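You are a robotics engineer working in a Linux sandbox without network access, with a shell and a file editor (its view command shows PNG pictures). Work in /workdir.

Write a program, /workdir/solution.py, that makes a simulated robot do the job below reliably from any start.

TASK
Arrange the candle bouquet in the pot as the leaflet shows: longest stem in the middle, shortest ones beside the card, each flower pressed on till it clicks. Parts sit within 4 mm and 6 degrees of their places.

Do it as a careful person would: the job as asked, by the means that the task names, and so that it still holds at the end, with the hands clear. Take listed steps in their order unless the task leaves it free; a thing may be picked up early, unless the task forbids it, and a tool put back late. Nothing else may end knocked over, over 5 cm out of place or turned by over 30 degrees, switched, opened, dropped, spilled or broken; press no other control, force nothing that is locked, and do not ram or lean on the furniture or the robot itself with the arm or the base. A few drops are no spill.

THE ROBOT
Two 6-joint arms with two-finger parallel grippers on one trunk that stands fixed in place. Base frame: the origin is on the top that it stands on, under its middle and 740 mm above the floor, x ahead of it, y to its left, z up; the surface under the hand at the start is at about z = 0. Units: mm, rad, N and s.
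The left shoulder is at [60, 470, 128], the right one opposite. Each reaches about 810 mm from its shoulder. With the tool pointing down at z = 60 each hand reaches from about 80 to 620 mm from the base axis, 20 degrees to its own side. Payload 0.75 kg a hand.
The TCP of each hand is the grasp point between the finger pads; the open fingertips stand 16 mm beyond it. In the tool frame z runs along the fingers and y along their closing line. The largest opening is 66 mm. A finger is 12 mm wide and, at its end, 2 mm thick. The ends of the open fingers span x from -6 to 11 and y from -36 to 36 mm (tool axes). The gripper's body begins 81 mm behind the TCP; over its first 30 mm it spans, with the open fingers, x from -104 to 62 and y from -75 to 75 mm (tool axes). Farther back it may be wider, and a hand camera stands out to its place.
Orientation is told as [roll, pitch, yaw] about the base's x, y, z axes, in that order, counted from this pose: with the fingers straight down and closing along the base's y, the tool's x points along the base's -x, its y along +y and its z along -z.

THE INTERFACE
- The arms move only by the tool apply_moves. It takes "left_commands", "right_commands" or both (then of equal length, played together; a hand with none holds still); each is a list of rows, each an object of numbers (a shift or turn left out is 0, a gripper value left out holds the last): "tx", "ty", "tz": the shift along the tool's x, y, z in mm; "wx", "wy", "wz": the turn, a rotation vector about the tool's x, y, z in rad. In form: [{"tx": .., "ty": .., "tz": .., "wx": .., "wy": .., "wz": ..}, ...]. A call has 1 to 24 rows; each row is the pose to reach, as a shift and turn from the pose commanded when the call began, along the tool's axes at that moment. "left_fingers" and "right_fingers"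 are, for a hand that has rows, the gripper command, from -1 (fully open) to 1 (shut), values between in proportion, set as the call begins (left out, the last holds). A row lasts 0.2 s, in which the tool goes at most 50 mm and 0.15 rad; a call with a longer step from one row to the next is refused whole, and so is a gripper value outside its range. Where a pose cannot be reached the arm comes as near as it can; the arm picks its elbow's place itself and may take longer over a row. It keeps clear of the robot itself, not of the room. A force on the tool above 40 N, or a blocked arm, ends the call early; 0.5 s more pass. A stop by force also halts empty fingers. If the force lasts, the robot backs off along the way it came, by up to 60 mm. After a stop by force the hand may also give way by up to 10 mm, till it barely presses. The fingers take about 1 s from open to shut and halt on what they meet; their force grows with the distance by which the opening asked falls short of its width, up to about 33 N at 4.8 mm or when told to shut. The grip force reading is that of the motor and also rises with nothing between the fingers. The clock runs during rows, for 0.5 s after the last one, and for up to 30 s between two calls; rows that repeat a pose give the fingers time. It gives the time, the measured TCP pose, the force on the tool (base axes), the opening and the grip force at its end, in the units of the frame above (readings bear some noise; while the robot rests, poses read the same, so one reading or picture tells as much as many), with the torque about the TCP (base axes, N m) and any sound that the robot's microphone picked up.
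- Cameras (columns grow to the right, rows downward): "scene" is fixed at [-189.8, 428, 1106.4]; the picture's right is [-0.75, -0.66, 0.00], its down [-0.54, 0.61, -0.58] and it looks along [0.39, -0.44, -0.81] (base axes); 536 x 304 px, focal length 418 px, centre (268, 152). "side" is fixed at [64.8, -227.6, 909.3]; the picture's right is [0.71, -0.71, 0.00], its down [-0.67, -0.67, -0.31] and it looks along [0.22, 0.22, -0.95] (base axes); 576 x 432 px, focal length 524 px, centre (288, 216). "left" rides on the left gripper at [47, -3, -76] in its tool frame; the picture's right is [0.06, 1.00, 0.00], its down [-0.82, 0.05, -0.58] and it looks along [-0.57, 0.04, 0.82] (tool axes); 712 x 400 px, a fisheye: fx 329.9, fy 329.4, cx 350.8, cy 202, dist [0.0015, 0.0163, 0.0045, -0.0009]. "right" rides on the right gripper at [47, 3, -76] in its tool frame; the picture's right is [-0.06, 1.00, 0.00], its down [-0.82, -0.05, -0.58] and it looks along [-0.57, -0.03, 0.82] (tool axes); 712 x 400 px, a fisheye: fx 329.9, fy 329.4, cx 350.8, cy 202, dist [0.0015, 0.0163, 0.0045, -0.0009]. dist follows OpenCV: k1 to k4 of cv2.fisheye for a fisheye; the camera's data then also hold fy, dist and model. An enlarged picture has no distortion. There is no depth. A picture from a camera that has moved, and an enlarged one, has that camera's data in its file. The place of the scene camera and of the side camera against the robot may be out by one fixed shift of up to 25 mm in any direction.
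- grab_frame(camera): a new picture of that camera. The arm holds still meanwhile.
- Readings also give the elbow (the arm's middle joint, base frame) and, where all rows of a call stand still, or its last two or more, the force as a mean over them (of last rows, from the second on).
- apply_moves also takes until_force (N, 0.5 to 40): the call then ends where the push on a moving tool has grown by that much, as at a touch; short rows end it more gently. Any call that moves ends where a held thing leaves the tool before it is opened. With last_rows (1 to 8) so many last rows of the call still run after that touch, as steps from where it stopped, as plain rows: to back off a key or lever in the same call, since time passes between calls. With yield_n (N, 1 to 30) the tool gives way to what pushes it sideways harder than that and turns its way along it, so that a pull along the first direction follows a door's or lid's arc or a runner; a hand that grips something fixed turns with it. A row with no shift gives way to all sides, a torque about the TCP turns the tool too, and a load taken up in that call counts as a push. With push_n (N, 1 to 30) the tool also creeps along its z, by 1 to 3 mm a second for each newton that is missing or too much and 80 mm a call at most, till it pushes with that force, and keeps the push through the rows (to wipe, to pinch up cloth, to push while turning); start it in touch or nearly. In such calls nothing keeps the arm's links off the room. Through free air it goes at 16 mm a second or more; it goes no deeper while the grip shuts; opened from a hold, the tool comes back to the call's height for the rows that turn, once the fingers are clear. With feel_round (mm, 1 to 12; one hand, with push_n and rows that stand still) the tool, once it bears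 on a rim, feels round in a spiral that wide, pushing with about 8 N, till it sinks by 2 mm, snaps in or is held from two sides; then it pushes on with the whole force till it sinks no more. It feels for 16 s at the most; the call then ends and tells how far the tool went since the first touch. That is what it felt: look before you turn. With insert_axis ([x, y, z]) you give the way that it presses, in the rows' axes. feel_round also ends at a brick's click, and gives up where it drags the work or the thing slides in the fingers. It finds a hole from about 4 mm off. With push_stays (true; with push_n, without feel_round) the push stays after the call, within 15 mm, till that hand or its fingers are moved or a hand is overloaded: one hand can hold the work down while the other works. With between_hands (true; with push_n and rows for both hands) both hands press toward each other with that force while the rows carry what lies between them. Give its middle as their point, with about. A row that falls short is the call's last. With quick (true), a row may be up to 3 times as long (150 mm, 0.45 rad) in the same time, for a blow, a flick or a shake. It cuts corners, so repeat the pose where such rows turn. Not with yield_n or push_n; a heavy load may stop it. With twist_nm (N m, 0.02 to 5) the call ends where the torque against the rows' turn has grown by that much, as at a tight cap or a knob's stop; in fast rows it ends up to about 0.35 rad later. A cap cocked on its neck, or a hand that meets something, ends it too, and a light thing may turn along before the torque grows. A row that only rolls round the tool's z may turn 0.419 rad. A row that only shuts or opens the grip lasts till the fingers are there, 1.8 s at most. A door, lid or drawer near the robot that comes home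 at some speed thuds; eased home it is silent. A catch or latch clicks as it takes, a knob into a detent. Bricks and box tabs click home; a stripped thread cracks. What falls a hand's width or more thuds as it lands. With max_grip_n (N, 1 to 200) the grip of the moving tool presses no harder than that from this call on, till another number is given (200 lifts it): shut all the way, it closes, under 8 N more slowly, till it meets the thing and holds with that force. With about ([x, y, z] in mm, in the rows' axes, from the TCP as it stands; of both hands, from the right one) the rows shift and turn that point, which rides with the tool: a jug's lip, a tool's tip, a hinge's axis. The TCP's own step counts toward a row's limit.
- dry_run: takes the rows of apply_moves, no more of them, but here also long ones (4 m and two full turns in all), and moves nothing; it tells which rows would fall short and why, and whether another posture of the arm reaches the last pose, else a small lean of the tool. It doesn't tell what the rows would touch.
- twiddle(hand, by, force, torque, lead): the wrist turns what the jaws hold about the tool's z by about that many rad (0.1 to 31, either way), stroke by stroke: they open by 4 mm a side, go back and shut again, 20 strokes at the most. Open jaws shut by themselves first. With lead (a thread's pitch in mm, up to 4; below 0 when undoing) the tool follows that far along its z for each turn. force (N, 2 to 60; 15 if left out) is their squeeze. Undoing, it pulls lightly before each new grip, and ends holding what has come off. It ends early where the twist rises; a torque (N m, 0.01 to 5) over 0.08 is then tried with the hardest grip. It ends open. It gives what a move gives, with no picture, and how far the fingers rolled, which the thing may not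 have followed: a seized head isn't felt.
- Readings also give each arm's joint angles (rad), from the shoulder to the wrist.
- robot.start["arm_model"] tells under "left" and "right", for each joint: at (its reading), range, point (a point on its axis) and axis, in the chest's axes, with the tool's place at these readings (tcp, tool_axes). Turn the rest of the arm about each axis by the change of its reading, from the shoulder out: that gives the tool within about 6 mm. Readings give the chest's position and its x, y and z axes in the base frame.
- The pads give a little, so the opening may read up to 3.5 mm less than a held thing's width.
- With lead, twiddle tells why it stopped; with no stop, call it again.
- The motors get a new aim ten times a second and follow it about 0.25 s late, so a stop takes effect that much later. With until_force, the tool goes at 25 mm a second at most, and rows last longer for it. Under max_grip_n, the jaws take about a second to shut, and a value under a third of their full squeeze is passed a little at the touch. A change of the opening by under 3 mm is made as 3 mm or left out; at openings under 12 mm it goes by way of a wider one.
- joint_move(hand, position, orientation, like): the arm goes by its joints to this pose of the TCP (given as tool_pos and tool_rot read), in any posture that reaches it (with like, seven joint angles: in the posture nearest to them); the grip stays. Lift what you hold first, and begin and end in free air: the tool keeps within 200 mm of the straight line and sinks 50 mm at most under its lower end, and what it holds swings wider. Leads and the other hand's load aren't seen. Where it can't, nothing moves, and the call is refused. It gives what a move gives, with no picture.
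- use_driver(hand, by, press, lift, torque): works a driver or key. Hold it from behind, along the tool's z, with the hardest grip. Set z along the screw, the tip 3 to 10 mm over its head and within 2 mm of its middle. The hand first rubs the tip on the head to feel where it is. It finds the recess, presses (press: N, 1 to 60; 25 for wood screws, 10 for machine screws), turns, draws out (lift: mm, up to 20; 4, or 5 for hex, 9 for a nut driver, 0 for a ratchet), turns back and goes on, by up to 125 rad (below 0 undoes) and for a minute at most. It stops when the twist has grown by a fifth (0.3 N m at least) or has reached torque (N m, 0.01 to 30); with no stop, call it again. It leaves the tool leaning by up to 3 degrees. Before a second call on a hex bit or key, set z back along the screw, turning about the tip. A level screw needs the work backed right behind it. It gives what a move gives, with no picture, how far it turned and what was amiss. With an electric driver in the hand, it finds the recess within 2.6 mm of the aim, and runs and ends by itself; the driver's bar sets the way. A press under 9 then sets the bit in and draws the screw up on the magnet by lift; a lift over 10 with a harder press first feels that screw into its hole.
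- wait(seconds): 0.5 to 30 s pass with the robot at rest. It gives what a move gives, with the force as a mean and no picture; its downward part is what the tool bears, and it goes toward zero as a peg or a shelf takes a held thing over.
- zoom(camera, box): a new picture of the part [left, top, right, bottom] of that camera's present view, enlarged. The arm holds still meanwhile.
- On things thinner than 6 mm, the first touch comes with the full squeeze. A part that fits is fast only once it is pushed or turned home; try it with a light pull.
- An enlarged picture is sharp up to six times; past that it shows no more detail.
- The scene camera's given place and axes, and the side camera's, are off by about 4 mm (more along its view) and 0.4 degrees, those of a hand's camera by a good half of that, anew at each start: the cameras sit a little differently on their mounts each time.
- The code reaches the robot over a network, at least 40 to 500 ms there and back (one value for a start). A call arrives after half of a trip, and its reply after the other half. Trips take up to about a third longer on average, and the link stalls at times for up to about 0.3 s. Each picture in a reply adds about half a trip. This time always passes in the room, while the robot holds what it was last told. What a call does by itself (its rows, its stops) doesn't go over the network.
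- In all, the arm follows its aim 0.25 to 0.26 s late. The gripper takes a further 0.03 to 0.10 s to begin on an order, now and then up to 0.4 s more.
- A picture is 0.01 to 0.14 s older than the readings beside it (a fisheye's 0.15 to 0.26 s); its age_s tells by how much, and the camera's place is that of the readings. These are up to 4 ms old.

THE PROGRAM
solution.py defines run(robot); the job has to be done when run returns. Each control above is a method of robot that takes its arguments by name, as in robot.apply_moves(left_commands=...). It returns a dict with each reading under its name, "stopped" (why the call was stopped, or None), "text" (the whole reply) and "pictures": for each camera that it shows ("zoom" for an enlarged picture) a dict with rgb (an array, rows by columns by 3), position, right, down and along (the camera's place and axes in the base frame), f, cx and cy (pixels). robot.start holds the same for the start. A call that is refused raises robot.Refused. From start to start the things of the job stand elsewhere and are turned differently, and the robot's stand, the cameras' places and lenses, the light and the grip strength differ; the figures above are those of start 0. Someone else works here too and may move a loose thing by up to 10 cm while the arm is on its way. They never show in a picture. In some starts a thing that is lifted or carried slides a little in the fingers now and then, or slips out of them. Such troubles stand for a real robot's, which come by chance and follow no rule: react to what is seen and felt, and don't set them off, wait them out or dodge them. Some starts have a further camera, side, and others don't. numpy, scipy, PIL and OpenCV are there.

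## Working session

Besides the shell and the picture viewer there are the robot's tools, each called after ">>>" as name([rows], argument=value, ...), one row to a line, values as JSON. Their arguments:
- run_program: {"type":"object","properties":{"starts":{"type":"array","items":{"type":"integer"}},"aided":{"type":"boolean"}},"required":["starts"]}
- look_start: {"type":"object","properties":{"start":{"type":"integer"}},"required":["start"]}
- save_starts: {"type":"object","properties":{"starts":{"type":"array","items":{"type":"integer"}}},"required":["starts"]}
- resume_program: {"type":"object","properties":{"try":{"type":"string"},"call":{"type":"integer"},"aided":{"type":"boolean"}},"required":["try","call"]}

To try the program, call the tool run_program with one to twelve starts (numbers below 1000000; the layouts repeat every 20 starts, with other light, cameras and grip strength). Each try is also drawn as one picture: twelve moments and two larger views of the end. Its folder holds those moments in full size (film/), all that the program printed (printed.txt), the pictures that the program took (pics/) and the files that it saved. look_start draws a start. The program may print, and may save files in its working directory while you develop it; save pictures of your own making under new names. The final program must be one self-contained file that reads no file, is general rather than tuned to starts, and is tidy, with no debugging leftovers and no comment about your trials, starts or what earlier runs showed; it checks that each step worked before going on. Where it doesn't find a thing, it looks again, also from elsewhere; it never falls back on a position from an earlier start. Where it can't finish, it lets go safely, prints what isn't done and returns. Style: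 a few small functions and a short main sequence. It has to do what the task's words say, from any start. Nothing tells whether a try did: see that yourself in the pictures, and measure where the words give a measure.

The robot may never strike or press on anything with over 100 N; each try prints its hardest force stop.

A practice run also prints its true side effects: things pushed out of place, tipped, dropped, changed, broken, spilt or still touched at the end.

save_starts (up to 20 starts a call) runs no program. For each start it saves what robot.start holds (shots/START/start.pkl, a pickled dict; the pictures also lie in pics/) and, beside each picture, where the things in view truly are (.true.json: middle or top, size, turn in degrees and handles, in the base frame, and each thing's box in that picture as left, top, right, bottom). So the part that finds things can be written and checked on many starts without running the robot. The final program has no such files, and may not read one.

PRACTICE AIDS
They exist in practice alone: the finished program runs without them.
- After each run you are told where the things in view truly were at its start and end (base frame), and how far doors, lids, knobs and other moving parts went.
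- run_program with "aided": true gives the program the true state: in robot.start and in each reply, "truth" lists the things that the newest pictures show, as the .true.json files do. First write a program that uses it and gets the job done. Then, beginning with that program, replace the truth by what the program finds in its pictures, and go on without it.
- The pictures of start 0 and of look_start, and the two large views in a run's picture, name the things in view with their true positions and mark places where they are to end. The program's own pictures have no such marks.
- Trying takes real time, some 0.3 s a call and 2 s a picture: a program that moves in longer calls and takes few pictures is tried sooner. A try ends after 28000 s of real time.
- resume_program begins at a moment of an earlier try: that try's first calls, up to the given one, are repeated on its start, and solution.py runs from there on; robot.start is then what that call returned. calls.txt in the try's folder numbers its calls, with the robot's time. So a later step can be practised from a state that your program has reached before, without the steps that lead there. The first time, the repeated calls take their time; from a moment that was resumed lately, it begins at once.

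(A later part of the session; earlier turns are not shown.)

```bash
cd /workdir && cat src/h_survey.py
```

```text
# ---------------------------------------------------------------- finding the parts

def hulls(room, views):
    """For each colour, the cells over the table that most views show in it, placed things left out."""
    cells, colours = TABLE.reshape(-1, 3), ('leaf', 'pink', 'purple', 'yellow', 'wood', 'white')
    votes = np.zeros((len(cells), len(colours)), np.int8)
    for view in views:
        least = view.tone[..., 2] - norm(view.tone[..., :2], axis=-1)
        bright = (ndimage.white_tophat(least, 25) > .2) & (likeness(view.tone, 'white') > 1.3)
        masks = [likeness(view.tone, colour) > .6 for colour in colours[:-1]] + [bright]
        seen = np.dstack([cv2.dilate(mask.astype(np.uint8), np.ones((3, 3))) for mask in masks]) > 0
        dark, clay = (likeness(view.tone, colour) > .5 for colour in ('dark', 'clay'))
        ballots = np.where(seen, 2, np.where(np.array([dark, dark | clay])[..., None], 0, -3)).astype(np.int8)
        for part in np.array_split(np.arange(len(cells)), 8):
            spots = view.project(cells[part])
            part, (u, v) = part[view.shows(spots)], spots[view.shows(spots)].round().astype(int).T
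            votes[part] += ballots[(cells[part, 2] < POT_TOP).astype(int), v, u]
    found = {}
    for colour, count in zip(colours, votes.T):
        points = cells[count > 4].astype(float)
        for thing in [room.pot, *room.placed.values()]:
            points = points[distance(thing, points) > (2 if thing is room.pot else 10)]
        found[colour] = points
    return found


def clusters(points, least):
    """The groups of cells that nearly adjoin."""
    cells, mask = tuple(((points - TABLE[0, 0, 0]) / 4).round().astype(int).T), np.zeros(TABLE.shape[:3], bool)
    mask[cells] = True
    labels = ndimage.label(ndimage.binary_dilation(mask), np.ones((3, 3, 3)))[0][cells]
    return [points[labels == label] for label in np.flatnonzero(np.bincount(labels) >= least)]


def main_axis(points):
    return np.linalg.eigh(np.cov(points.T))[1][:, -1]


def heading_of(points):
    """The turn that lays x along the points, as seen from above."""
    return spin(np.arctan2(*main_axis(points[:, :2])[::-1]))


def blobs(group):
    """The middles of the round heaps in a group of cells."""
    while len(group) > 150:
        middle = group[np.argmax((cdist(group[::9], group) < 18).sum(1)) * 9]
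        for _ in range(4):
            middle = group[norm(group - middle, axis=1) < 26].mean(0)
        yield middle
        group = group[norm(group - middle, axis=1) > 32]


def attitudes(kind, middle, leans, count=1):
    """A flower there, leaning by each of the leans (degrees) in count directions."""
    turns = [spin(2 * np.pi * i / count) @ pitch(np.radians(lean)) for lean in leans for i in range(count if lean else 1)]
    return [Thing(kind, shift(middle) @ turn @ rise(-kind.centre)) for turn in turns]


def on_edge(middle):
    """The card there as it may rest on its edge after a fall; none if that is not the height for it."""
    poses = shift([*middle[:2], 24]) @ TURNS[::3] @ pitch(np.radians(68)) @ rise(-CARD.centre)
    return [Thing(CARD, pose) for pose in poses if 14 < middle[2] < 48]


def guesses(colour, group):
    """For each thing that may have given these cells, the poses that it may have."""
    middle, size = group.mean(0), np.ptp(group, axis=0)
    if colour == 'white':
        leans = spin(np.radians([0, 90, -90, 65, -65]), 1, 2) @ rise(-53)
        cards = [Thing(CARD, shift(middle) @ heading_of(group) @ lean) for lean in leans]
        return [cards + on_edge(middle)] * int(22 < norm(size) < 90)
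    if colour == 'leaf':
        axis = main_axis(group)
        along, top = (group - middle) @ axis, group[:, 2].max()
        standing = size[2] > .6 * norm(size[:2])
        kind = min((LONG, MEDIUM, SHORT), key=lambda kind: abs(kind.length - (top - 2 if standing else np.ptp(along))))
        ends = [(middle + along.max() * axis, axis), (middle + along.min() * axis, -axis)]
        ends += [([*middle[:2], kind.length + 6], np.array([0, 0, 1]))] * int(standing)
        return [[Thing(kind, pointing(*end) @ rise(-kind.length)) for end in ends]]
    kind = next(kind for kind in FLOWERS if kind.colour == colour)
    return [attitudes(kind, middle, (0, 90), 5) for middle in blobs(group)] if size.max() < 110 else []


def find_block(cells, views):
    """The block, from the cells that look like wood."""
    for group in clusters(cells[cells[:, 2] < 20], 2000):
        guess = Thing(BLOCK, shift(group.mean(0) * [1, 1, 0]) @ heading_of(group))
        block, match = best_fit([guess], views, [8, .01, 1e-4, .1], shake=1, reaches=(12, 8, 6, 5))
        if match > .3:
            return block
    raise Trouble('the block is not to be seen')


def colour_shown(part, views):
    """The share of the views that show a part's colour all round its middle. A stem is too slim to tell."""
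    if part.kind.colour == 'green':
        return 1
    points, least = (carry(part.pose, brick(12, 0, 45, 52, 58)), 1.45) if part.kind is CARD else (corners(part, 9), .45)
    return np.mean([np.mean(likeness(view.sample(spots), part.kind.colour) * view.shows(spots)) > least
                    for view in views for spots in [view.project(points)[None]]])


def plausible(room, thing):
    """Whether a part may be there: it rests on something, is not where something else is, and is not of the next kit."""
    points, middle, things = thing.points, thing.middle, room.things()
    gap = min(points[:, 2].min(), *(distance(other, points).min() for other in things))
    alone = all(distance(other, middle) > (8 if other.kind.colour == thing.kind.colour else -8) for other in things)
    ours = middle[1] < min(room.left if room.calibrated else room.loose[0].middle[1] + 85, TABLE[..., 1].max() - 25)
    return gap < 10 and points[:, 2].min() > -14 and alone and ours


def find_parts(room, views):
    """Note the block and the loose parts; return the kinds that are missing."""
    room.loose, cells = [], hulls(room, views)
    room.loose = [block := find_block(cells.pop('wood'), views)]
    groups = [(colour, group) for colour, points in cells.items() for group in clusters(points, 15)]
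    if len(fallen := cells['leaf'][cells['leaf'][:, 2] < 20]) > 15:     # the pot may hide the middle of a lying stem
        groups.append(('leaf', fallen))
    options = [things for colour, group in groups for things in guesses(colour, group)]
    options += [[Thing(seat.kind, block.pose @ turn @ seat.pose) for turn in TURNS[::18]] for seat in SEATS]
    options += [[Thing(place.kind, room.pot.pose @ place.pose)] for place, stem in STEM_UNDER.items()
                if stem in room.placed and place not in room.placed]
    missing = [place.kind for place in PLACES if place not in room.placed]
    for kind in {load.kind for load in room.held()} & set(missing):
        missing.remove(kind)
    found = [best_fit(things, views, [5, 4, .04, .1], things[0].kind.centre, shake=1, reaches=(12, 8, 6, 5))
             for things in options if things[0].kind in missing]
    found = [(thing, match * colour_shown(thing, views)) for thing, match in found if match > .22]
    for thing, merit in sorted(found, key=lambda result: -result[1]):
        if merit > (.16 if thing.kind is CARD else .07) and thing.kind in missing and plausible(room, thing):
            missing.remove(thing.kind)
            room.loose.append(thing)
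    return missing


def find_placed(room, views):
    """Note which places are filled. A flower counts only if it has clicked."""
    for place in PLACES:
        if any(STEM_UNDER.get(other) is place for other in room.placed):
            continue
        part = room.placed.get(place, Thing(place.kind, room.pot.pose @ place.pose))
        match = best_fit([part], views, [2, 1, .01, .01], shake=1, reaches=(6, 4, 3))[1]
        if match > .45 and place not in STEM_UNDER:
            room.placed[place] = part
        elif match < .12:
            room.placed.pop(place, None)


def survey(room):
    """Find the pot and the parts; the first time, calibrate the arms as well."""
    for arm in room.arms:
        park(room, arm)
    room.unseen = max([190] + [corners(part)[:, 2].max() + 10 for part in room.placed.values()])
    room.loose = []
    views, sightings = sweep(room), {arm: [] for arm in room.arms}
    find_pot(room, views)
    if not room.calibrated:
        calibrate(room, sightings, (40, 80), 4)
        for view in views:
            view.place()
    find_placed(room, views)
    if find_parts(room, views):
        find_parts(room, views + sweep(room))
    room.unseen = 0
    room.extend([room.pot] if room.calibrated else room.things())
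    if not room.calibrated:
        room.left = max(thing.middle[1] for thing in room.things()) + 85
        calibrate(room, sightings, (20, 45), 3)
        room.calibrated = True


def watch(room, arm):
    """Make sure, with this arm's camera as it stands, that no bare table shows where a thing should be.

    Glare and the blur between two colours look grey too, so each fresh survey calls for stronger evidence.
    """
    view = View(room, arm)
    glare = view.tone[..., 2] + arm.white[2] > np.log(256)
    bare = ndimage.binary_erosion(likeness(view.tone, 'table') & ~glare)
    for thing, limit in [(room.pot, .25)] + [(part, .5) for part in room.loose if part.kind in FLOWERS]:
        spots = view.project(corners(thing, 12))
        u, v = spots[view.shows(spots)].round().astype(int).T
        if bare[v, u].sum() / len(spots) > limit + .1 * room.setbacks:
            raise Trouble(f'the {thing.kind.name} is not where it was')


def opening(flower, views):
    """Roughly the way that a flower opens: there the folds of its petals cast fine shadows, while the rest is smooth."""
    ways, score = unit(RANDOM.normal(size=(2000, 3))), 0
    for view in views:
        back = view.pose[:3, 3] - flower.middle
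        facing, scale = ways[ways @ unit(back) > .4], view.camera['f'] / norm(back)
        fine, coarse = (cv2.GaussianBlur(view.tone[..., 2], (0, 0), size * scale) for size in (.3, 1))
        spots = view.project(flower.middle + (flower.kind.solids[0][0] - 2) * facing).astype(np.float32)[None]
        folds = cv2.remap(abs(fine - coarse), spots[..., 0], spots[..., 1], cv2.INTER_LINEAR)[0].clip(0, .07)
        cosines = ways @ facing.T
        score += ((cosines > (.7 if flower.kind is TULIP else .37)) | (cosines < -.98)) @ (folds - .03)
    return ways[score.argmax()]


def slips(part):
    """A stem or the card as it may be mistaken: end for end, or shifted along its length."""
    return [Thing(part.kind, part.pose @ rise(part.kind.centre + along) @ pitch(angle) @ rise(-part.kind.centre))
            for along, angle in product(range(-36, 37, 12), (0, np.pi))]


def refit(guesses, views, tilt=.2):
    kind = guesses[0].kind
    thing, match = best_fit(guesses, views, [5, 4, tilt, .4], kind.centre, shake=1, reaches=(8, 5, 4, 3, 2, 1.5))
    if match < .25:
        raise Trouble(f'the {kind.name} is not where it was')
    return thing


def bearing(room, arm, flower, views):
    """Find out whether a flower stands, or else how it lies."""
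    kind, middle = flower.kind, flower.middle
    if opening(flower, views)[2] > .9:
        return refit(attitudes(kind, middle, [0]), views, 1e-4)
    views = views + [look(room, arm, [flower], (30, 60), [view.pose for view in views])]
    way = opening(flower, views)
    fallen = sorted(attitudes(kind, middle, (40, 58, 90, 120, 153), 16), key=lambda thing: -thing.pose[:3, 2] @ way)
    return refit(fallen[:12] + attitudes(kind, middle, [90] * (kind is TULIP), 16), views, .05)


def levelled(card):
    """A lying card, laid exactly flat."""
    turn = np.cross(card.pose[:3, 1], [0, 0, np.sign(card.pose[2, 1])])
    return Thing(CARD, twist(np.r_[card.middle, turn]) @ shift(-card.middle) @ card.pose)


def inspect(room, part):
    """Measure a loose part from close by."""
    arm, views, is_flower = room.arms[int(part.middle[1] < 0)], [], part.kind in FLOWERS
    options = attitudes(part.kind, part.middle, (0, 90), 8) if is_flower else slips(part)
    options += on_edge(part.middle) if part.kind is CARD else []
    park(room, room.other(arm))
    for slopes in (50, 70) if is_flower else (35, 55), (30, 50):
        views.append(look(room, arm, [part], slopes, [view.pose for view in views]))
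        watch(room, room.other(arm))
        found = refit(options, views)
    if is_flower:
        found = bearing(room, arm, found, views)
    if part.kind is CARD and abs(found.pose[2, 1]) > .95:
        found = levelled(found)
    lowest = found.points[:, 2].min()
    gap = lowest - BLOCK.length * (lowest > 18)     # it rests on the table or on the block
    part.pose = rise(-gap * (gap < 2.5)) @ found.pose
    room.errand = part.points[:, 0].max() + 10
```

```bash
cd /workdir && cat src/a_geometry.py src/b_kit.py src/c_arm.py src/d_move.py
```

```text
"""Arrange the candle bouquet in the pot, in the order of the leaflet.

Both arms are calibrated on the pot and the parts are found with the hand cameras.
Each part is then carried over its place, lined up in pictures from two sides, set
in, and looked at again. Lengths are in mm; a pose is a 4 x 4 matrix.
"""
from contextlib import suppress
from copy import copy
from dataclasses import dataclass, replace
from itertools import product

import cv2
import numpy as np
from numpy.linalg import inv, norm
from scipy import ndimage
from scipy.optimize import least_squares
from scipy.sparse.csgraph import dijkstra
from scipy.spatial.distance import cdist
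from scipy.spatial.transform import Rotation

RANDOM = np.random.default_rng(0)


class Trouble(Exception):
    """A step did not work."""


class NoWay(Trouble):
    """An arm cannot get to where it should."""


class Refusal(Trouble):
    """The robot did not make a move."""


# ---------------------------------------------------------------- geometry

def unit(v):
    return v / (norm(v, axis=-1, keepdims=True) + 1e-12)


def shift(v):
    pose = np.tile(np.eye(4), np.shape(v)[:-1] + (1, 1))
    pose[..., :3, 3] = v
    return pose


def rise(height):
    return shift(np.multiply.outer(height, [0, 0, 1]))


def spin(angle, i=0, j=1):
    pose = np.tile(np.eye(4), np.shape(angle) + (1, 1))
    pose[..., i, i] = pose[..., j, j] = np.cos(angle)
    pose[..., j, i], pose[..., i, j] = np.sin(angle), -np.sin(angle)
    return pose


def pitch(angle):
    return spin(angle, 2, 0)


def twist(v):
    """The pose with this shift and rotation vector."""
    pose = shift(v[:3])
    pose[:3, :3] = cv2.Rodrigues(np.array(v[3:], float))[0]
    return pose


def untwist(pose):
    return np.concatenate([pose[..., :3, 3], Rotation.from_matrix(pose[..., :3, :3]).as_rotvec()], -1)


def carry(pose, points):
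    return np.asarray(points, float) @ np.swapaxes(pose[..., :3, :3], -1, -2) + pose[..., None, :3, 3]


def pointing(origin, axis):
    """The pose at origin with its z along axis and its y level."""
    lean = np.arctan2(norm(axis[:2]), axis[2])
    return shift(origin) @ spin(np.arctan2(axis[1], axis[0])) @ pitch(lean)


def nearest_turn(pose, other):
    """pose, turned about its z to be as like other as it can."""
    m = inv(pose) @ other
    return pose @ spin(np.arctan2(m[1, 0] - m[0, 1], m[0, 0] + m[1, 1]))


def grid(*axes):
    return np.stack(np.meshgrid(*axes, indexing='ij'), -1)


# ---------------------------------------------------------------- the kit

@dataclass(eq=False)
class Kind:
    """A sort of thing. Its origin is at its foot (the pot's: on its top), z along its axis."""
    name: str
    colour: str
    shapes: list                # (colour, convex pieces whose joint outline shows in it)
    solids: list                # (radius, z0, z1) or (half x, half y, z0, z1)
    length: float = 0
    centre: float = 0           # the height of its bulk
    turns: np.ndarray = None    # the turns about z that leave it as it is
    grasps: list = None
    ragged: tuple = (0, 0)      # the heights between which leaves or petals blur its outline


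@dataclass(eq=False)
class Grasp:
    tool: np.ndarray            # in the thing's axes
    width: float
    cost: float


@dataclass(eq=False)
class Thing:
    kind: Kind
    pose: np.ndarray

    @property
    def middle(self):
        return (self.pose @ rise(self.kind.centre))[:3, 3]

    @property
    def points(self):
        return carry(self.pose, np.vstack([piece for _, pieces in self.kind.shapes for piece in pieces]))


def lathe(*profile):
    """Points of a solid of revolution, from (radius, height) pairs."""
    a = np.linspace(0, 2 * np.pi, 36, endpoint=False)
    return np.vstack([np.c_[r * np.cos(a), r * np.sin(a), 0 * a + z] for r, z in profile])


def brick(x, y, *heights):
    return grid([-x, x], [-y, y], heights).reshape(-1, 3)


def pinches(at, tilts, depth, width, cost=0):
    """Grasps along y of the pose at, leaning by tilts (degrees) from pointing down its z."""
    return [Grasp(at @ pitch(np.pi - np.radians(tilt)) @ spin(roll) @ shift([-3.7, 0, -depth]), width,
                  cost + abs(tilt - 25) / 30) for tilt, roll in product(tilts, (0, np.pi))]


TURNS = spin(np.radians(np.arange(0, 360, 10)))


def stem(name, top):
    pieces = [lathe((2.2, 0), (3.5, 1.3), (3.5, 10), (3.5, 20), (3.5, top - 18)),
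              lathe((3.5, top - 18), (8, top - 11), (8, top - 9)), lathe((2.5, top - 9), (2.5, top - 1.5), (1.6, top))]
    solids = [(3.5, 0, top), (8, top - 25, top - 9), (12, top - 19, top - 12)]
    grasps = []
    for z in range(37, top - 35, 4 if top < 100 else 12):
        grasps += pinches(rise(z), (45, 55, 65, 75, 90), 7, 7, z / 100) + pinches(rise(z), (70, 90), 12.5, 7, 1.5)
    for z in 5, 20, top - 4:        # only for a stem that has fallen close beside something
        grasps += pinches(rise(z), range(30, 151, 30), 12.5, 7, 5)
    return Kind(name, 'green', [('green', pieces)], solids, top, top / 2, TURNS, grasps, (top - 33, top - 11.5))


def flower(name, colour, top, waist, *profile):
    radius = max(r for r, _ in profile)
    solids = [(radius, 6, profile[-1][1]), (radius - 6, 0, top)]
    grasps = pinches(rise(waist), range(0, 141, 10), 6, 2 * radius)
    return Kind(name, colour, [(colour, [lathe(*profile)])], solids, top, .44 * top, TURNS, grasps, (profile[1][1] + .3, top))


def greeting_pick():
    edges = rise(52) @ spin(np.pi / 2)
    grasps = pinches(edges, (20, 25, 30, 40, 50, 60, 75, 90), 10, 42) + pinches(edges, (60, 75, 90), 14, 42, 1)
    grasps += pinches(rise(54), range(0, 81, 20), 7, 4)
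    for z, x in (8, 14), (30, -14):     # by the stick or by an end, only if it has fallen close beside something
        grasps += pinches(rise(z) @ spin(np.pi / 2), range(40, 141, 25), 15, 10, 4)
        grasps += pinches(shift([x, 0, 51.5]) @ spin(np.pi / 2, 1, 2), range(-50, 51, 25), 15, 25, 4)
    shapes = [('white', [brick(21, 2, 39, 64)]), ('stick', [np.r_[brick(4, 1, 0), brick(5, 2, 1, 39)]])]
    return Kind('greeting pick', 'white', shapes, [(21, 2, 39, 64), (5, 2, 0, 39)], 64, 52, TURNS[::18], grasps)


def hole(x, y):
    return 'hole', [lathe((3.78, -1.83)) + [x, y, 0], lathe((5.4, 0)) + [x, y, 0]]


def slot(x, y):
    return 'hole', [brick(5.3, 2.3, -1.3) + [x, y, 0], brick(6.6, 3.6, 0) + [x, y, 0]]


LONG, MEDIUM, SHORT = stem('long stem', 160), stem('medium stem', 122), stem('short stem', 84)
PEONY = flower('peony', 'pink', 39, 19, (11.2, 0), (22.2, 8.8), (23.1, 14), (23.3, 20), (22.1, 26), (20.3, 30))
TULIP = flower('tulip', 'purple', 45, 18, (10.2, 0), (15.9, 10.1), (16.6, 17), (16.5, 24), (15.4, 31), (12.2, 38))
ROSE = flower('rose', 'yellow', 37, 17, (10.6, 0), (18.2, 9.5), (19, 15), (19.1, 21), (18, 27), (17.5, 29.3))
FLOWERS, CARD = (PEONY, TULIP, ROSE), greeting_pick()
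HOLES = [(LONG, PEONY, 0, 4), (MEDIUM, TULIP, 34, 32), (MEDIUM, TULIP, -34, 32),
         (SHORT, ROSE, 38, -20), (SHORT, ROSE, -38, -20)]
SLOT, DEPTH, SHORT_BY, PEG, POT_TOP = (0, -46), 30, 8, 9, 75
POT_BODY = Kind('pot', 'clay', [('clay', [lathe((61.9, -72.6), (62, -3.3), (58.7, 0))])], [(62, -POT_TOP, 0)])
POT = Kind('pot', 'clay', POT_BODY.shapes + [slot(*SLOT)] + [hole(x, y) for *_, x, y in HOLES], POT_BODY.solids)
BLOCK = Kind('block', 'wood', [('wood', [brick(85, 55, 0, 26)])], [(89, 59, 0, 28)], 28, 14)
# The parts in the leaflet's order, each with its place in the pot's axes.
PLACES = [Thing(stem, shift([x, y, -DEPTH])) for stem, _, x, y in HOLES]
PLACES += [Thing(flower, shift([x, y, stem.length - DEPTH - PEG])) for stem, flower, x, y in HOLES]
PLACES += [Thing(CARD, shift([*SLOT, -DEPTH]))]
STEM_UNDER, TALL = dict(zip(PLACES[5:10], PLACES)), PLACES[5:8]
# The pot is turned by these stems, gripped low. It then turns about a point TRAIL behind its middle.
HANDLES, LOW_GRASPS, TRAIL = PLACES[1:3], pinches(rise(46), (45, 55, 65, 75), 7, 7), 66
# In these grasps the card can be laid flat; in the wide ones it is taken up again.
FLAT_GRASPS = [grasp for grasp in CARD.grasps if grasp.width > 4 and grasp.tool[2, 2] > -.7]
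WIDE_GRASPS = [grasp for grasp in FLAT_GRASPS if grasp.width > 40]
# The parts as the kit holds them, in the block's axes.
SEATS = [Thing(kind, shift([x, y, 6]) @ spin(np.pi / 2)) for kind, x, y in
         [(LONG, 60, 30), (MEDIUM, 0, 28), (MEDIUM, 60, -28), (SHORT, -60, 28), (SHORT, 0, -28), (CARD, -60, -28)]]


def distance(thing, points):
    """How far the points are from the thing's surface."""
    back = inv(thing.pose).astype(np.float32)
    x, y, z = (back[:3, :3] @ points.reshape(-1, 3).T.astype(np.float32) + back[:3, 3:])
    radial, result = np.sqrt(x * x + y * y), np.inf
    for *half, z0, z1 in thing.kind.solids:
        side = radial - half[0] if len(half) == 1 else np.maximum(abs(x) - half[0], abs(y) - half[1])
        end = np.maximum(z0 - z, z - z1)
        corner = np.sqrt(side * side + end * end)
        result = np.minimum(result, np.where((side > 0) & (end > 0), corner, np.maximum(side, end)))
    return result.reshape(points.shape[:-1])


# ---------------------------------------------------------------- an arm

SIDES = {'left': -1, 'right': 1}
LOWEST = np.array([-3.0, -1.75, 0.5, -2.95, -1.75, -2.95])     # a straighter elbow may flip over
HIGHEST = np.array([3.0, 1.17, 3.0, 2.95, 2.1, 2.95])
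SAG = np.array([0, 16, 6, 0, 2, 0]) / 1e3               # how far the joints rest beyond their command
FRICTION = np.array([3, 13, 5, 3.5, 3.5, 3.5]) / 1e3    # how far they trail it
# The spread of what calibration finds: joint zeros, base, wrist give, camera place and turn.
SPREAD = np.r_[np.radians([1, 1, 1, 3, 3, 3]), 6, 6, 6, np.radians([.4, .4]), 2, 2, 2, np.radians([.3] * 3)]
DOWNWARD = np.diag([-1., 1, -1])
REST = np.array([.35, -.3, 1.5, 0, 1.8, -1.2])         # out of the way, with the table in view
OPEN, SPARE = 66, 16                                    # the widest opening; by how much it exceeds a part


def links(side, q):
    """The poses of the elbow, the wrist and the tool at joint angles q."""
    q = np.moveaxis(q, -1, 0)
    elbow = shift([60, -470 * side, 128]) @ spin(side * q[0]) @ pitch(q[1]) @ shift([60, 0, 300]) @ pitch(q[2])
    wrist = elbow @ rise(300) @ spin(side * q[3])
    return elbow, wrist, wrist @ pitch(q[4]) @ spin(side * q[5]) @ rise(199.8)


def joints(side, tool, near):
    """The joint angles for a tool pose, with the wrist turned over if that is nearer to near."""
    x, y, z = np.moveaxis(tool[..., :3, 3] - 199.8 * tool[..., :3, 2] - [60, -470 * side, 128], -1, 0)
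    upper, crook, heading = np.hypot(60, 300), np.arctan2(60, 300), np.arctan2(y, x)
    bend = np.arccos(np.clip((x * x + y * y + z * z - upper ** 2 - 300 ** 2) / (600 * upper), -1, 1))
    lift = np.arctan2(np.hypot(x, y), z) - np.arctan2(300 * np.sin(bend), upper + 300 * np.cos(bend))
    m = pitch(-lift - bend) @ spin(-heading) @ tool
    q = np.stack([side * heading, lift - crook, bend + crook, side * np.arctan2(m[..., 1, 2], m[..., 0, 2]),
                  np.arccos(np.clip(m[..., 2, 2], -1, 1)), side * np.arctan2(m[..., 2, 1], -m[..., 2, 0])], -1)
    over = q * [1, 1, 1, 1, -1, 1] - np.pi * np.sign(q) * [0, 0, 0, 1, 0, 1]
    here, there = (norm(v - near, axis=-1) + 9 * (slack(v) < 0) for v in (q, over))
    return np.where((there < here)[..., None], over, q)


def slack(q):
    """How far the joints are from their limits."""
    return np.minimum(q - LOWEST, HIGHEST - q).min(-1)


def hand_balls(gap):
    """Balls (x, y, z, radius) that fill the hand, in the tool's axes."""
    balls = [(-1.5, y, -86, 23) for y in range(-57, 58, 19)]
    balls += [(-80, 0, -111, 37), (-45, 0, -108, 24), (47, 0, -81, 16), (28, 0, -81, 14),
              (-9, 0, -125, 38), (-9, 0, -160, 38), (0, 0, -200, 44)]
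    for z in (15.3, 10, 4, -3, -11, -21, -33, -46, -60):
        radius = min(1 + .2 * (16.5 - z), 14)
        x0, x1 = np.interp(z, [-72, -47, 16.5], [-22, -29, -1.2]), np.interp(z, [-72, -48, -33, 16.5], [22, 29, 19.5, 8.7])
        balls += [(x, s * (gap / 2 + radius), z, radius) for x in np.linspace(x0 + .8 * radius, x1 - .8 * radius, 3)
                  for s in (-1, 1)]
    return np.array(balls)


def lens(picture):
    pose = shift(picture['position'])
    pose[:3, :3] = np.c_[picture['right'], picture['down'], picture['along']]
    return pose


class Arm:
    def __init__(self, robot, hand, readings):
        self.robot, self.hand, self.side, self.readings = robot, hand, SIDES[hand], readings
        self.camera = robot.start['pictures'][hand]
        self.mount = inv(self.reading()) @ lens(self.camera)
        self.calibration, self.bias = np.zeros(len(SPREAD)), np.zeros(6)
        self.command, self.opening = self.q - SAG, OPEN
        self.load = None        # the thing held, with its pose in the tool's axes
        self.width = 0          # of what the fingers hold
        self.white = None       # the camera's colour cast

    def read(self, name):
        return self.readings[f'{self.hand}_{name}']

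    def reading(self):
        pose = shift(self.read('tool_pos'))
        pose[:3, :3] = Rotation.from_euler('xyz', self.read('tool_rot')).as_matrix() @ DOWNWARD
        return pose

    @property
    def q(self):
        return joints(self.side, self.reading(), np.delete(self.read('joint angles'), 2))

    def play(self, q, calibration):
        """By how much the joints truly stand beyond their readings q."""
        _, wrist, tool = links(self.side, q)
        torque = np.cross(.095 * tool[..., :3, 2] - .008 * tool[..., :3, 0], [0, 0, -8.8])
        play = np.zeros(q.shape) + calibration[:6]
        play[..., 3] += (.0105 + calibration[9]) * (torque * wrist[..., :3, 2]).sum(-1) * self.side
        play[..., 4] += (.0105 + calibration[10]) * (torque * wrist[..., :3, 1]).sum(-1)
        return play

    def tool(self, q=None):
        """The true pose of the tool, now or at joint readings q."""
        q = self.q if q is None else q
        return shift(self.calibration[6:9]) @ links(self.side, q + self.play(q, self.calibration))[2]

    def eye(self, q):
        """The true pose of the camera at joint readings q."""
        return self.tool(q) @ shift(self.calibration[11:14]) @ self.mount @ twist(np.r_[0, 0, 0, self.calibration[14:]])

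    def solve(self, tool, near=None):
        """The joint readings at which the tool truly has this pose."""
        q = joints(self.side, shift(-self.calibration[6:9]) @ tool, self.command if near is None else near)
        return q - self.play(q - self.calibration[:6], self.calibration)

    def balls(self, q, gap, load=None):
        """Centres and radii of balls that fill the forearm, the hand and its load."""
        balls = hand_balls(gap)
        for *half, z0, z1 in load.kind.solids if load else ():
            radius = max(half)
            ends = min(z0 + radius, (z0 + z1) / 2), max(z1 - radius, (z0 + z1) / 2)
            centres = (load.pose @ rise(np.linspace(*ends, int((ends[1] - ends[0]) / 12) + 1)))[:, :3, 3]
            balls = np.r_[balls, np.c_[centres, [radius] * len(centres)]]
        elbow, _, tool = shift(self.calibration[6:9]) @ np.array(links(self.side, q + self.play(q, self.calibration)))
        forearm = carry(elbow, np.outer(range(0, 300, 50), [0, 0, 1]))
        return np.concatenate([forearm, carry(tool, balls[:, :3])], -2), np.r_[[42] * 6, balls[:, 3]]

    def body(self):
        """The balls (x, y, z, radius) that fill the forearm and the hand now."""
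        centres, radii = self.balls(self.q[None], self.read('finger_gap'))
        return np.c_[centres[0], radii]

    def call(self, control, **arguments):
        """Run a control of the robot; a stop or a refusal is a trouble."""
        try:
            reply = getattr(self.robot, control)(**arguments)
        except self.robot.Refused as refusal:
            raise Refusal(f'refused: {refusal}')
        self.readings.update(reply)
        self.readings['clicked'] |= 'snap' in str(reply.get('heard'))
        if reply.get('stopped'):
            self.command = self.q - SAG
            raise Trouble(reply['stopped'])
        return reply

    def swing(self, q, halvings=4):
        """Go straight in joint space; what the robot refuses as a whole, in halves."""
        pose = links(self.side, q - SAG)[2]
        try:
            self.call('joint_move', hand=self.hand, position=pose[:3, 3].tolist(), like=np.insert(q - SAG, 2, 0).tolist(),
                      orientation=Rotation.from_matrix(pose[:3, :3] @ DOWNWARD).as_euler('xyz').tolist())
        except Refusal:
            if not halvings:
                raise
            for goal in (self.q + q) / 2, q:
                self.swing(goal, halvings - 1)
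        self.command = q - SAG
        if norm((self.tool() - self.tool(q))[:3, 3]) > 40:
            raise Trouble(f'the {self.hand} arm has not arrived')

    def glide(self, way, step, rest=0, **options):
        """Command the joint angles of way in turn, in rows of about step mm."""
        start, commands = inv(links(self.side, self.command)[2]), [self.command]
        for q in way:
            move = untwist(inv(links(self.side, commands[-1])[2]) @ links(self.side, q)[2])
            count = max(norm(move[:3]), 300 * norm(move[3:])) / step
            commands += list(np.linspace(commands[-1], q, int(min(count, 20 / len(way) - 1)) + 2)[1:])
        rows = [dict(zip(('tx', 'ty', 'tz', 'wx', 'wy', 'wz'), untwist(start @ pose).tolist()))
                for pose in links(self.side, np.array(commands[1:] + commands[-1:] * rest))[2]]
        self.call('apply_moves', **{f'{self.hand}_commands': rows, f'{self.hand}_fingers': 1 - 2 * self.opening / OPEN},
                  **options)
        self.command = commands[-1]

    def grip(self, opening):
        self.opening = opening
        self.glide([self.command], 1, rest=3)

    def holds(self):
        return max(self.width - 6, .5) < self.read('finger_gap') < self.width + 4

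    def reach(self, tool):
        q = self.solve(tool)
        if slack(q) < -.04:
            raise Trouble('out of reach')
        return q

    def slide(self, tool, step=10):
        """Go straight to a pose nearby, leading each joint by its friction."""
        now = self.tool()
        move = untwist(inv(now) @ tool)
        way = np.array([self.reach(now @ twist(move * share)) for share in (.25, .5, .75, 1)])
        self.glide(way - SAG + self.bias + np.clip(way[-1] - self.q, -FRICTION, FRICTION), step, rest=2)

    def settle(self, tool, back, tolerance=1., tries=3):
        """Come to a pose from a little way back, so that every joint arrives moving."""
        q = self.reach(tool)
        run = q - self.solve(shift(back) @ tool, q)
        run = np.sign(run) * np.maximum(abs(run), 2.5 * FRICTION)
        for _ in range(tries):
            self.glide([q - run - SAG + self.bias, q - SAG + self.bias + np.sign(run) * FRICTION], 8, rest=2)
            if norm((self.tool()[:3, 3] - tool[:3, 3]) * [1, 1, .5]) < tolerance:
                return
            self.bias = np.clip(self.bias + .5 * (q - self.q), -FRICTION, FRICTION)

    def creep(self, tool):
        """Come to a pose close by without first going back, by urging on the joints that fall short."""
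        self.slide(tool, 3)
        for _ in range(10):
            if norm((self.tool()[:3, 3] - tool[:3, 3]) * [1, 1, .4]) < .7:
                return
            self.glide([self.command + .7 * (self.reach(tool) - self.q)], 2, rest=1)

    def lower(self, tool, force, step=5):
        """Sink to a pose, holding the line, till there, bearing with force or clicked; tell what height is left."""
        for _ in range(40):
            height = self.tool()[2, 3] - tool[2, 3]
            if height < 1 or self.read('force')[2] > force or self.readings['clicked']:
                break
            level, below = self.reach(rise(height) @ tool), self.reach(rise(max(height - step, 0)) @ tool)
            self.glide([self.command + .6 * (level - self.q) + below - level], 2)
        return height

    def feel(self):
        """Feel round for a hole while pressing lightly down. The robot stops the call once the tool has sunk."""
        with suppress(Trouble):
            self.glide([self.command], 1, rest=1, push_n=8, feel_round=4, insert_axis=(-self.reading()[2, :3]).tolist())
        self.command = self.q
```

```bash
cd /workdir && cat src/i_work.py
```

```text
# ---------------------------------------------------------------- the work

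def approach(room, arm, tool, offset):
    """Travel to the pose offset from the tool pose, in the posture that was rated for it."""
    travel(room, arm, arm.solve(offset, arm.solve(tool, np.zeros(6))))


def seize(room, move):
    """Close in on the part by the hand's own camera and grip it."""
    arm, part, grasp = move.arm, move.part, move.grasp
    park(room, room.other(arm))
    arm.width = grasp.width
    arm.grip(grasp.width + SPARE)
    approach(room, arm, part.pose @ grasp.tool, part.pose @ grasp.tool @ rise(-50))
    for back in (22, 0):
        watch(room, room.other(arm))
        view = View(room, arm, corners(part))
        part.pose, match, _ = fit(part, [view], [2, 1, .005, .02], part.kind.centre, reaches=(6, 4, 3, 2, 1.5))
        if match < .15:
            raise Trouble(f'the {part.kind.name} is not where it was')
        tool = part.pose @ grasp.tool @ rise(-back)
        arm.settle(tool, -15 * tool[:3, 2], 3 if back else 1.2)
    if np.ptp(part.points[:, 2]) < 22:      # to get round a flat part, the fingertips must touch what it lies on
        arm.lower(rise(-7) @ tool, 10, 1.5)
    arm.grip(0)
    arm.grip(0)
    if not arm.holds():
        raise Trouble(f'the {part.kind.name} is not between the fingers')


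def take(room, move):
    """Grip the part and lift it straight up."""
    room.tried.append(move.arm)
    seize(room, move)
    room.loose.remove(move.part)
    room.errand = 0
    arm, start = move.arm, move.arm.tool()
    arm.load = Thing(move.part.kind, inv(start) @ move.part.pose)
    for height in 8, 22, 45:
        arm.slide(rise(height) @ start, 4)
    watch(room, room.other(arm))


def margins(room, arm, goal):
    """By what margin the arm can set its load down at goal, for each turn of the load."""
    return rate(room, arm, arm.load, goal, [Grasp(inv(arm.load.pose), arm.width, 0)])[0]


def hover(room, arm, goal, height):
    """Carry the load to height over goal, turned as suits the arm best."""
    park(room, room.other(arm))
    free = margins(room, arm, goal)
    if free.max() < -2:
        raise Trouble(f'the {arm.load.kind.name} cannot be set down as it is held')
    arm.load.pose = arm.load.pose @ inv(arm.load.kind.turns[free.argmax()])
    tool = goal @ inv(arm.load.pose)
    approach(room, arm, tool, rise(height) @ tool)


def let_go(arm):
    """Open the fingers and draw back; return the thing that they held."""
    part, arm.load = arm.load and Thing(arm.load.kind, arm.tool() @ arm.load.pose), None
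    for opening in arm.read('finger_gap') + 4, arm.width + SPARE:
        arm.grip(min(opening, OPEN))
    arm.slide(arm.tool() @ rise(-45), 6)
    return part


def put_down(room, arm, spot=None):
    """Put the load on the table: on the spot given, or where that is easiest."""
    if spot is None:
        spot = max(free_spots(room, arm.load.kind, 16), key=lambda spot: margins(room, arm, spot).max() + 3 * spot[2, 2])
    hover(room, arm, spot, 30)
    arm.lower(spot @ inv(arm.load.pose), 10)
    room.loose.append(let_go(arm))
    park(room, arm)


def support(room, place):
    return room.placed[STEM_UNDER[place]] if place in STEM_UNDER else room.pot


def entry(room, place):
    """The pose of a part as it meets its hole or its peg."""
    pose = room.pot.pose @ place.pose @ rise(DEPTH)
    if place in STEM_UNDER:
        stem = support(room, place)
        pose[:3, 3] = carry(stem.pose, [[0, 0, stem.kind.length]])[0]
    return pose


def two_views(room, arm, things, slopes, frame=None):
    first = look(room, arm, things, slopes, frame=frame)
    return [first, look(room, arm, things, slopes, [first.pose], frame)]


def find_again(room, thing, views):
    """Correct the place of the pot, or of a stem in it, by the views."""
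    if thing is room.pot:
        pose, match, _ = fit(thing, views, [3, .01, 1e-4, .02], shake=1.5)
    else:
        pose, match, _ = fit(thing, views, [3, 1, .01, .001], thing.kind.length, shake=1)
    if match < .35:
        raise Trouble(f'the {thing.kind.name} is not where it was')
    if thing is room.pot:
        move_pot(room, pose)
    thing.pose = pose


def in_hand(load, grip, views):
    """The load as the views show it, gripped at this height of it. It may have slid in the fingers."""
    is_flower = load.kind in FLOWERS
    tilt, shake = (.003, (.05, 1)) if is_flower else (.05, .05)     # a slim stem says little of the cameras' heights
    held, match = best_fit([load], views, [3, 3, tilt, .05], grip, shake, reaches=(5, 8, 5, 3, 2, 1.5))
    slid, better = best_fit([load] if is_flower or match > .6 else slips(load), views, [6, 6, .2, .1], grip, shake,
                            reaches=(16, 8, 5, 3, 2, 1.5))
    if better > match + .1 and (not is_flower or slid.pose[:3, 2] @ load.pose[:3, 2] < .992):
        held, match = slid, better
    if match < .35:
        raise Trouble(f'the {load.kind.name} is not in the hand as it was')
    return held


def measure(room, arm, place):
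    """Let the other hand see the load over its place, and correct both; tell how large the correction is."""
    (load,), under, gate = room.held(), support(room, place), entry(room, place)
    before = gate @ inv(arm.load.pose)
    frame = np.r_[corners(load), corners(under)[6:] if under is room.pot else carry(gate, lathe((9, -50)))]
    views = two_views(room, room.other(arm), [load, under], (20, 45) if under is room.pot else (0, 25), frame)
    find_again(room, under, views)
    for view in views:
        view.pose = arm.tool() @ inv(view.other_tool) @ view.pose
    arm.load.pose = inv(arm.tool()) @ in_hand(*room.held(), inv(arm.load.pose)[2, 3], views).pose
    return norm(untwist(inv(entry(room, place)) @ before @ arm.load.pose) * [1, 1, .4, 40, 40, 20])


def line_up(room, arm, place):
    """Bring the load to just over its entry, and correct its pose till the pictures agree with it."""
    correction = np.inf
    for _ in range(6):
        close = correction < 8
        if close:
            arm.settle(entry(room, place) @ rise(7) @ inv(arm.load.pose), [0, 0, 15], 1.5)
        else:
            hover(room, arm, release_pose(room, place), 25 + (PEG if place in STEM_UNDER else DEPTH - SHORT_BY))
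        correction = measure(room, arm, place)
        if close and correction < 2.5:
            return arm.settle(entry(room, place) @ rise(5) @ inv(arm.load.pose), [0, 0, 15], .8, 4)
    raise Trouble(f'the {place.kind.name} does not come into line')


def set_in(room, arm, place):
    """Lower a stem or the card into its hole."""
    tool = release_pose(room, place) @ inv(arm.load.pose)
    if arm.lower(tool, 12, 4) > 8:
        arm.feel()
    if arm.tool()[2, 3] - tool[2, 3] > 8:
        raise Trouble(f'the {place.kind.name} does not go into its hole')


def press_on(room, arm, place):
    """Slide a flower onto its peg and press till it clicks; then ease off, with the stem upright."""
    room.readings['clicked'] = False
    home = entry(room, place) @ rise(-PEG) @ inv(arm.load.pose)
    if arm.lower(rise(2) @ home, 12, 3) > 4:
        raise Trouble(f'the {place.kind.name} does not go onto its peg')
    arm.lower(rise(-15) @ home, 36, 3)
    if not room.readings['clicked']:
        raise Trouble(f'the {place.kind.name} does not click')
    room.readings['clicked'] = False
    arm.creep(rise(1) @ release_pose(room, place) @ inv(arm.load.pose))


def check(room, arm, place):
    """By what shift a placed part is off its place, as this arm's camera sees it."""
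    part = room.placed[place]
    views = two_views(room, arm, [part, room.pot], (20, 40), np.r_[corners(part), corners(room.pot)[6:]])
    find_again(room, room.pot, views)
    part.pose, match, _ = fit(part, views, [3, 3, .015 if place in STEM_UNDER else .04, .04], part.kind.centre)
    if match < .3 or part.pose[2, 2] < np.cos(np.radians(6)):
        raise Trouble(f'the {part.kind.name} is not in its place')
    return part.middle - Thing(place.kind, room.pot.pose @ place.pose).middle


def deliver(room, arm, place):
    """Put the load in its place, let go, and see that it stays there."""
    line_up(room, arm, place)
    (press_on if place in STEM_UNDER else set_in)(room, arm, place)
    room.placed[place], room.setbacks, room.tried = Thing(place.kind, room.pot.pose @ place.pose), 0, []
    let_go(arm)
    park(room, arm)
    check(room, room.other(arm), place)


def straighten(room, flower, lean):
    """Stand a leaning flower upright by closing the fingers on it where it should be."""
    moves = []
    for arm in room.arms:
        for grasp, margins in zip(flower.kind.grasps, rate(room, arm, flower, flower.pose, flower.kind.grasps)):
            for tool, margin in zip(flower.kind.turns @ grasp.tool, margins):
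                closing = (flower.pose @ tool)[:3, 1]
                merit = margin - grasp.cost - 3 * max(5 - margin, 0) - 2 * norm(np.cross(closing, lean))
                moves.append(Move(merit, arm, flower, replace(grasp, tool=tool @ shift([0, -closing @ lean, 0]))))
    move = max(moves, key=lambda move: move.merit)
    if move.merit < -10:
        raise Trouble(f'the {flower.kind.name} leans and cannot be reached')
    seize(room, move)
    tool = move.arm.tool()
    across = lean - tool[:3, 1] * (tool[:3, 1] @ lean)
    if norm(across) > 1.2:
        move.arm.creep(shift(-across) @ tool)
    let_go(move.arm)
    park(room, move.arm)


def review(room):
    """The holes are loose enough to let a tall flower lean out of its place; straighten those that do, the peony last."""
    arm, further = room.arms[int(room.pot.middle[1] < 0)], {place: np.zeros(3) for place in TALL}
    for _ in range(12):
        park(room, room.other(arm))
        leans = [(place, lean) for place in TALL if norm(lean := check(room, arm, place) * [1, 1, 0]) > 2.8]
        if not leans:
            return
        place, lean = leans[-1]
        straighten(room, room.placed[place], .9 * lean + further[place])
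        further[place] += .2 * lean
    raise Trouble('a flower keeps leaning')


def turn_pot(room, move, angle):
    """Pull the pot round by one of its stems, and find it anew."""
    if room.home is None:
        room.home = room.pot.pose
    seize(room, move)
    hold = shift(-move.part.middle) @ move.arm.tool()
    for _ in range(8):
        move_pot(room, pulled(room, move.place, angle / 8).pot.pose)
        move.arm.slide(shift(move.part.middle) @ hold, 4)
    move.arm.slide(move.arm.tool(), 4)      # take the strain off the arm
    let_go(move.arm)
    survey(room)


def next_place(room):
    """The place that is due, and the parts for it; of two places alike, the one farther from the parts."""
    kind = next(place.kind for place in PLACES if place not in room.placed)
    parts = [part for part in room.loose if part.kind is kind]
    places = [place for place in PLACES if place.kind is kind and place not in room.placed]
    return max(places, key=lambda place: sum(norm(release_pose(room, place)[:3, 3] - part.middle) for part in parts)), parts


def work(room):
    """Make one move towards the finished bouquet."""
    place, parts = next_place(room)
    for arm in room.arms:
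        if arm.load and arm.load.kind is place.kind and room.setbacks % 3:
            return deliver(room, arm, place)
        if arm.load:
            return put_down(room, arm)
    if not parts:
        raise Trouble(f'no {place.kind.name} is to be seen')
    if place.kind is CARD and slot_merit(room) < 0 and (turn := plan_turn(room, slot_merit)):
        return turn_pot(room, *turn)
    part = max(parts, key=lambda part: best_move(room, part, release_pose(room, place)).merit)
    inspect(room, part)
    move = plan(room, part, place)
    if move.merit < -18:
        raise Trouble(f'the {part.kind.name} cannot be brought to its place')
    take(room, move)
    if move.place:
        deliver(room, move.arm, place)
    else:
        put_down(room, move.arm, move.spot)


def attempt(step, *arguments):
    """Whether a step worked; if not, say why."""
    try:
        step(*arguments)
        return True
    except Trouble as trouble:
        print(f'Trouble: {trouble}.')
        return False


def back_out(room, arm):
    """After a trouble, draw the hand away from the things."""
    near = room.safety(arm, arm.q[None])[0] < 18
    if arm.load and arm.holds():
        if near:
            arm.slide(rise(40) @ arm.tool(), 6)
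    elif near or arm.load and arm.read('finger_gap') > 1:
        let_go(arm)
    else:
        arm.load = None


def arrange(room):
    """Look at the table, and do what is left to do."""
    survey(room)
    for _ in range(3 * len(PLACES)):
        if len(room.placed) < len(PLACES):
            work(room)
        elif room.home is None or home_merit(room) >= 0:
            return review(room)
        elif turn := plan_turn(room, home_merit):
            turn_pot(room, *turn)
        else:
            raise Trouble('the pot cannot be turned back')
    raise Trouble('the parts do not come to their places')


def run(robot):
    room = Room(robot)
    while not (finished := attempt(arrange, room)) and room.setbacks < 6:
        room.setbacks += 1
        for arm in room.arms:
            attempt(back_out, room, arm)
    for arm in room.arms:
        attempt(back_out, room, arm)
        if arm.load:
            attempt(put_down, room, arm)
        attempt(park, room, arm)
    undone = [place.kind.name for place in PLACES if place not in room.placed] or ['the last check of the flowers']
    print('The bouquet is finished.' if finished else f"Not done: {', '.join(undone)}.")
```

```bash
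cd /workdir && cat dev/partstats.py && ls runs | tail -40 && ls /tmp/*.txt /tmp/*.out 2>/dev/null | head -30; df -h /workdir | tail -1
```

```text
"""replay recorded surveys: merit of the real card / best false one, weakest real flower, what is missing or false"""
exec(open('/workdir/dev/sim.py').read())
import re
_bf=best_fit
for run in sys.argv[2:]:
    run=run.replace('runs/',''); L=open(f'runs/{run}/log.txt').read().split('\n'); N=numbers(run); out=[]
    for i,l in enumerate(L):
        m=re.match(r' *(\d+) +\d+s pot pot.*(\[[\d, ]+\])$',l)
        if not m: continue
        nxt=[x for x in L[i+1:] if ' parts ' in x or 'TROUBLE' in x][0]
        ns=eval(m[2]); after=[n for n in N if n>int(nxt.split()[0])]
        if 'TROUBLE' in nxt or not after or len(out)>=int(sys.argv[1]): continue
        room,V=load_scene(run,ns); room2,_=load_scene(run,after[:1]); room.pot,room.placed,room.left=room2.pot,room2.placed,room2.left; room.calibrated=bool(room.placed)
        if len(room.placed)==11: continue
        if not room.placed:
            room.left=360
            for a,b in zip(room.arms,room2.arms): a.calibration=b.calibration
            for v in V: v.place()
        T=[t for v in V for t in v.truth or [] if t['name'] in KINDS]; C=[]
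        def best_fit(*a,**k): C.append(_bf(*a,**k)); return C[-1]
        def off(t): return min([norm(np.array(o['centre'])-(t.pose@rise(t.kind.length/2))[:3,3]) for o in T if KINDS[o['name']] is t.kind]+[999])
        t0=time.process_time(); miss=find_parts(room,V); dt=time.process_time()-t0; loose=room.loose[1:]; room.loose=room.loose[:1]
        M=[(t,m*colour_shown(t,V)) for t,m in C if m>.22 and t.kind is not BLOCK]
        real=[m for t,m in M if t.kind is CARD and t in loose and off(t)<16]; false=[m for t,m in M if t.kind is CARD and off(t)>35 and plausible(room,t)]; fl=[m for t,m in M if t.kind in FLOWERS and t in loose and off(t)<20]
        out.append('c%.0f/%.0f'%(100*max(real+[0]),100*max(false+[0]))+(' f%.0f'%(100*min(fl)) if fl else '')+''.join(' -'+k.name[:2] for k in miss)+''.join(' BAD'+t.kind.name[:2]+'%d'%off(t) for t in loose if off(t)>16))
    print(run[9:],' | '.join(out),'%.0fs'%dt,flush=True)
028_start108
028_start113
033_start104
033_start208
033_start217
033_start227
033_start241
033_start253
034_start253
035_start211
035_start214
035_start227
035_start233
035_start243
035_start269
036_start233
037_start233
038_start233
039_start233
040_start227
041_start227
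042_start300
042_start301
042_start302
042_start303
042_start304
042_start305
043_start304
044_start204
044_start218
044_start238
044_start244
044_start258
044_start304
045_start201
045_start206
045_start209
045_start212
045_start216
045_start234
/tmp/a.txt
/tmp/b.txt
/tmp/d1.txt
/tmp/d2.txt
/tmp/f1.txt
/tmp/f2.txt
/tmp/mv_a.txt
/tmp/mv_b.txt
/tmp/r1.txt
/tmp/r2.txt
/tmp/roomstub.txt
/tmp/ta.txt
/dev/vda        252G  8.8G   73G  11% /
```

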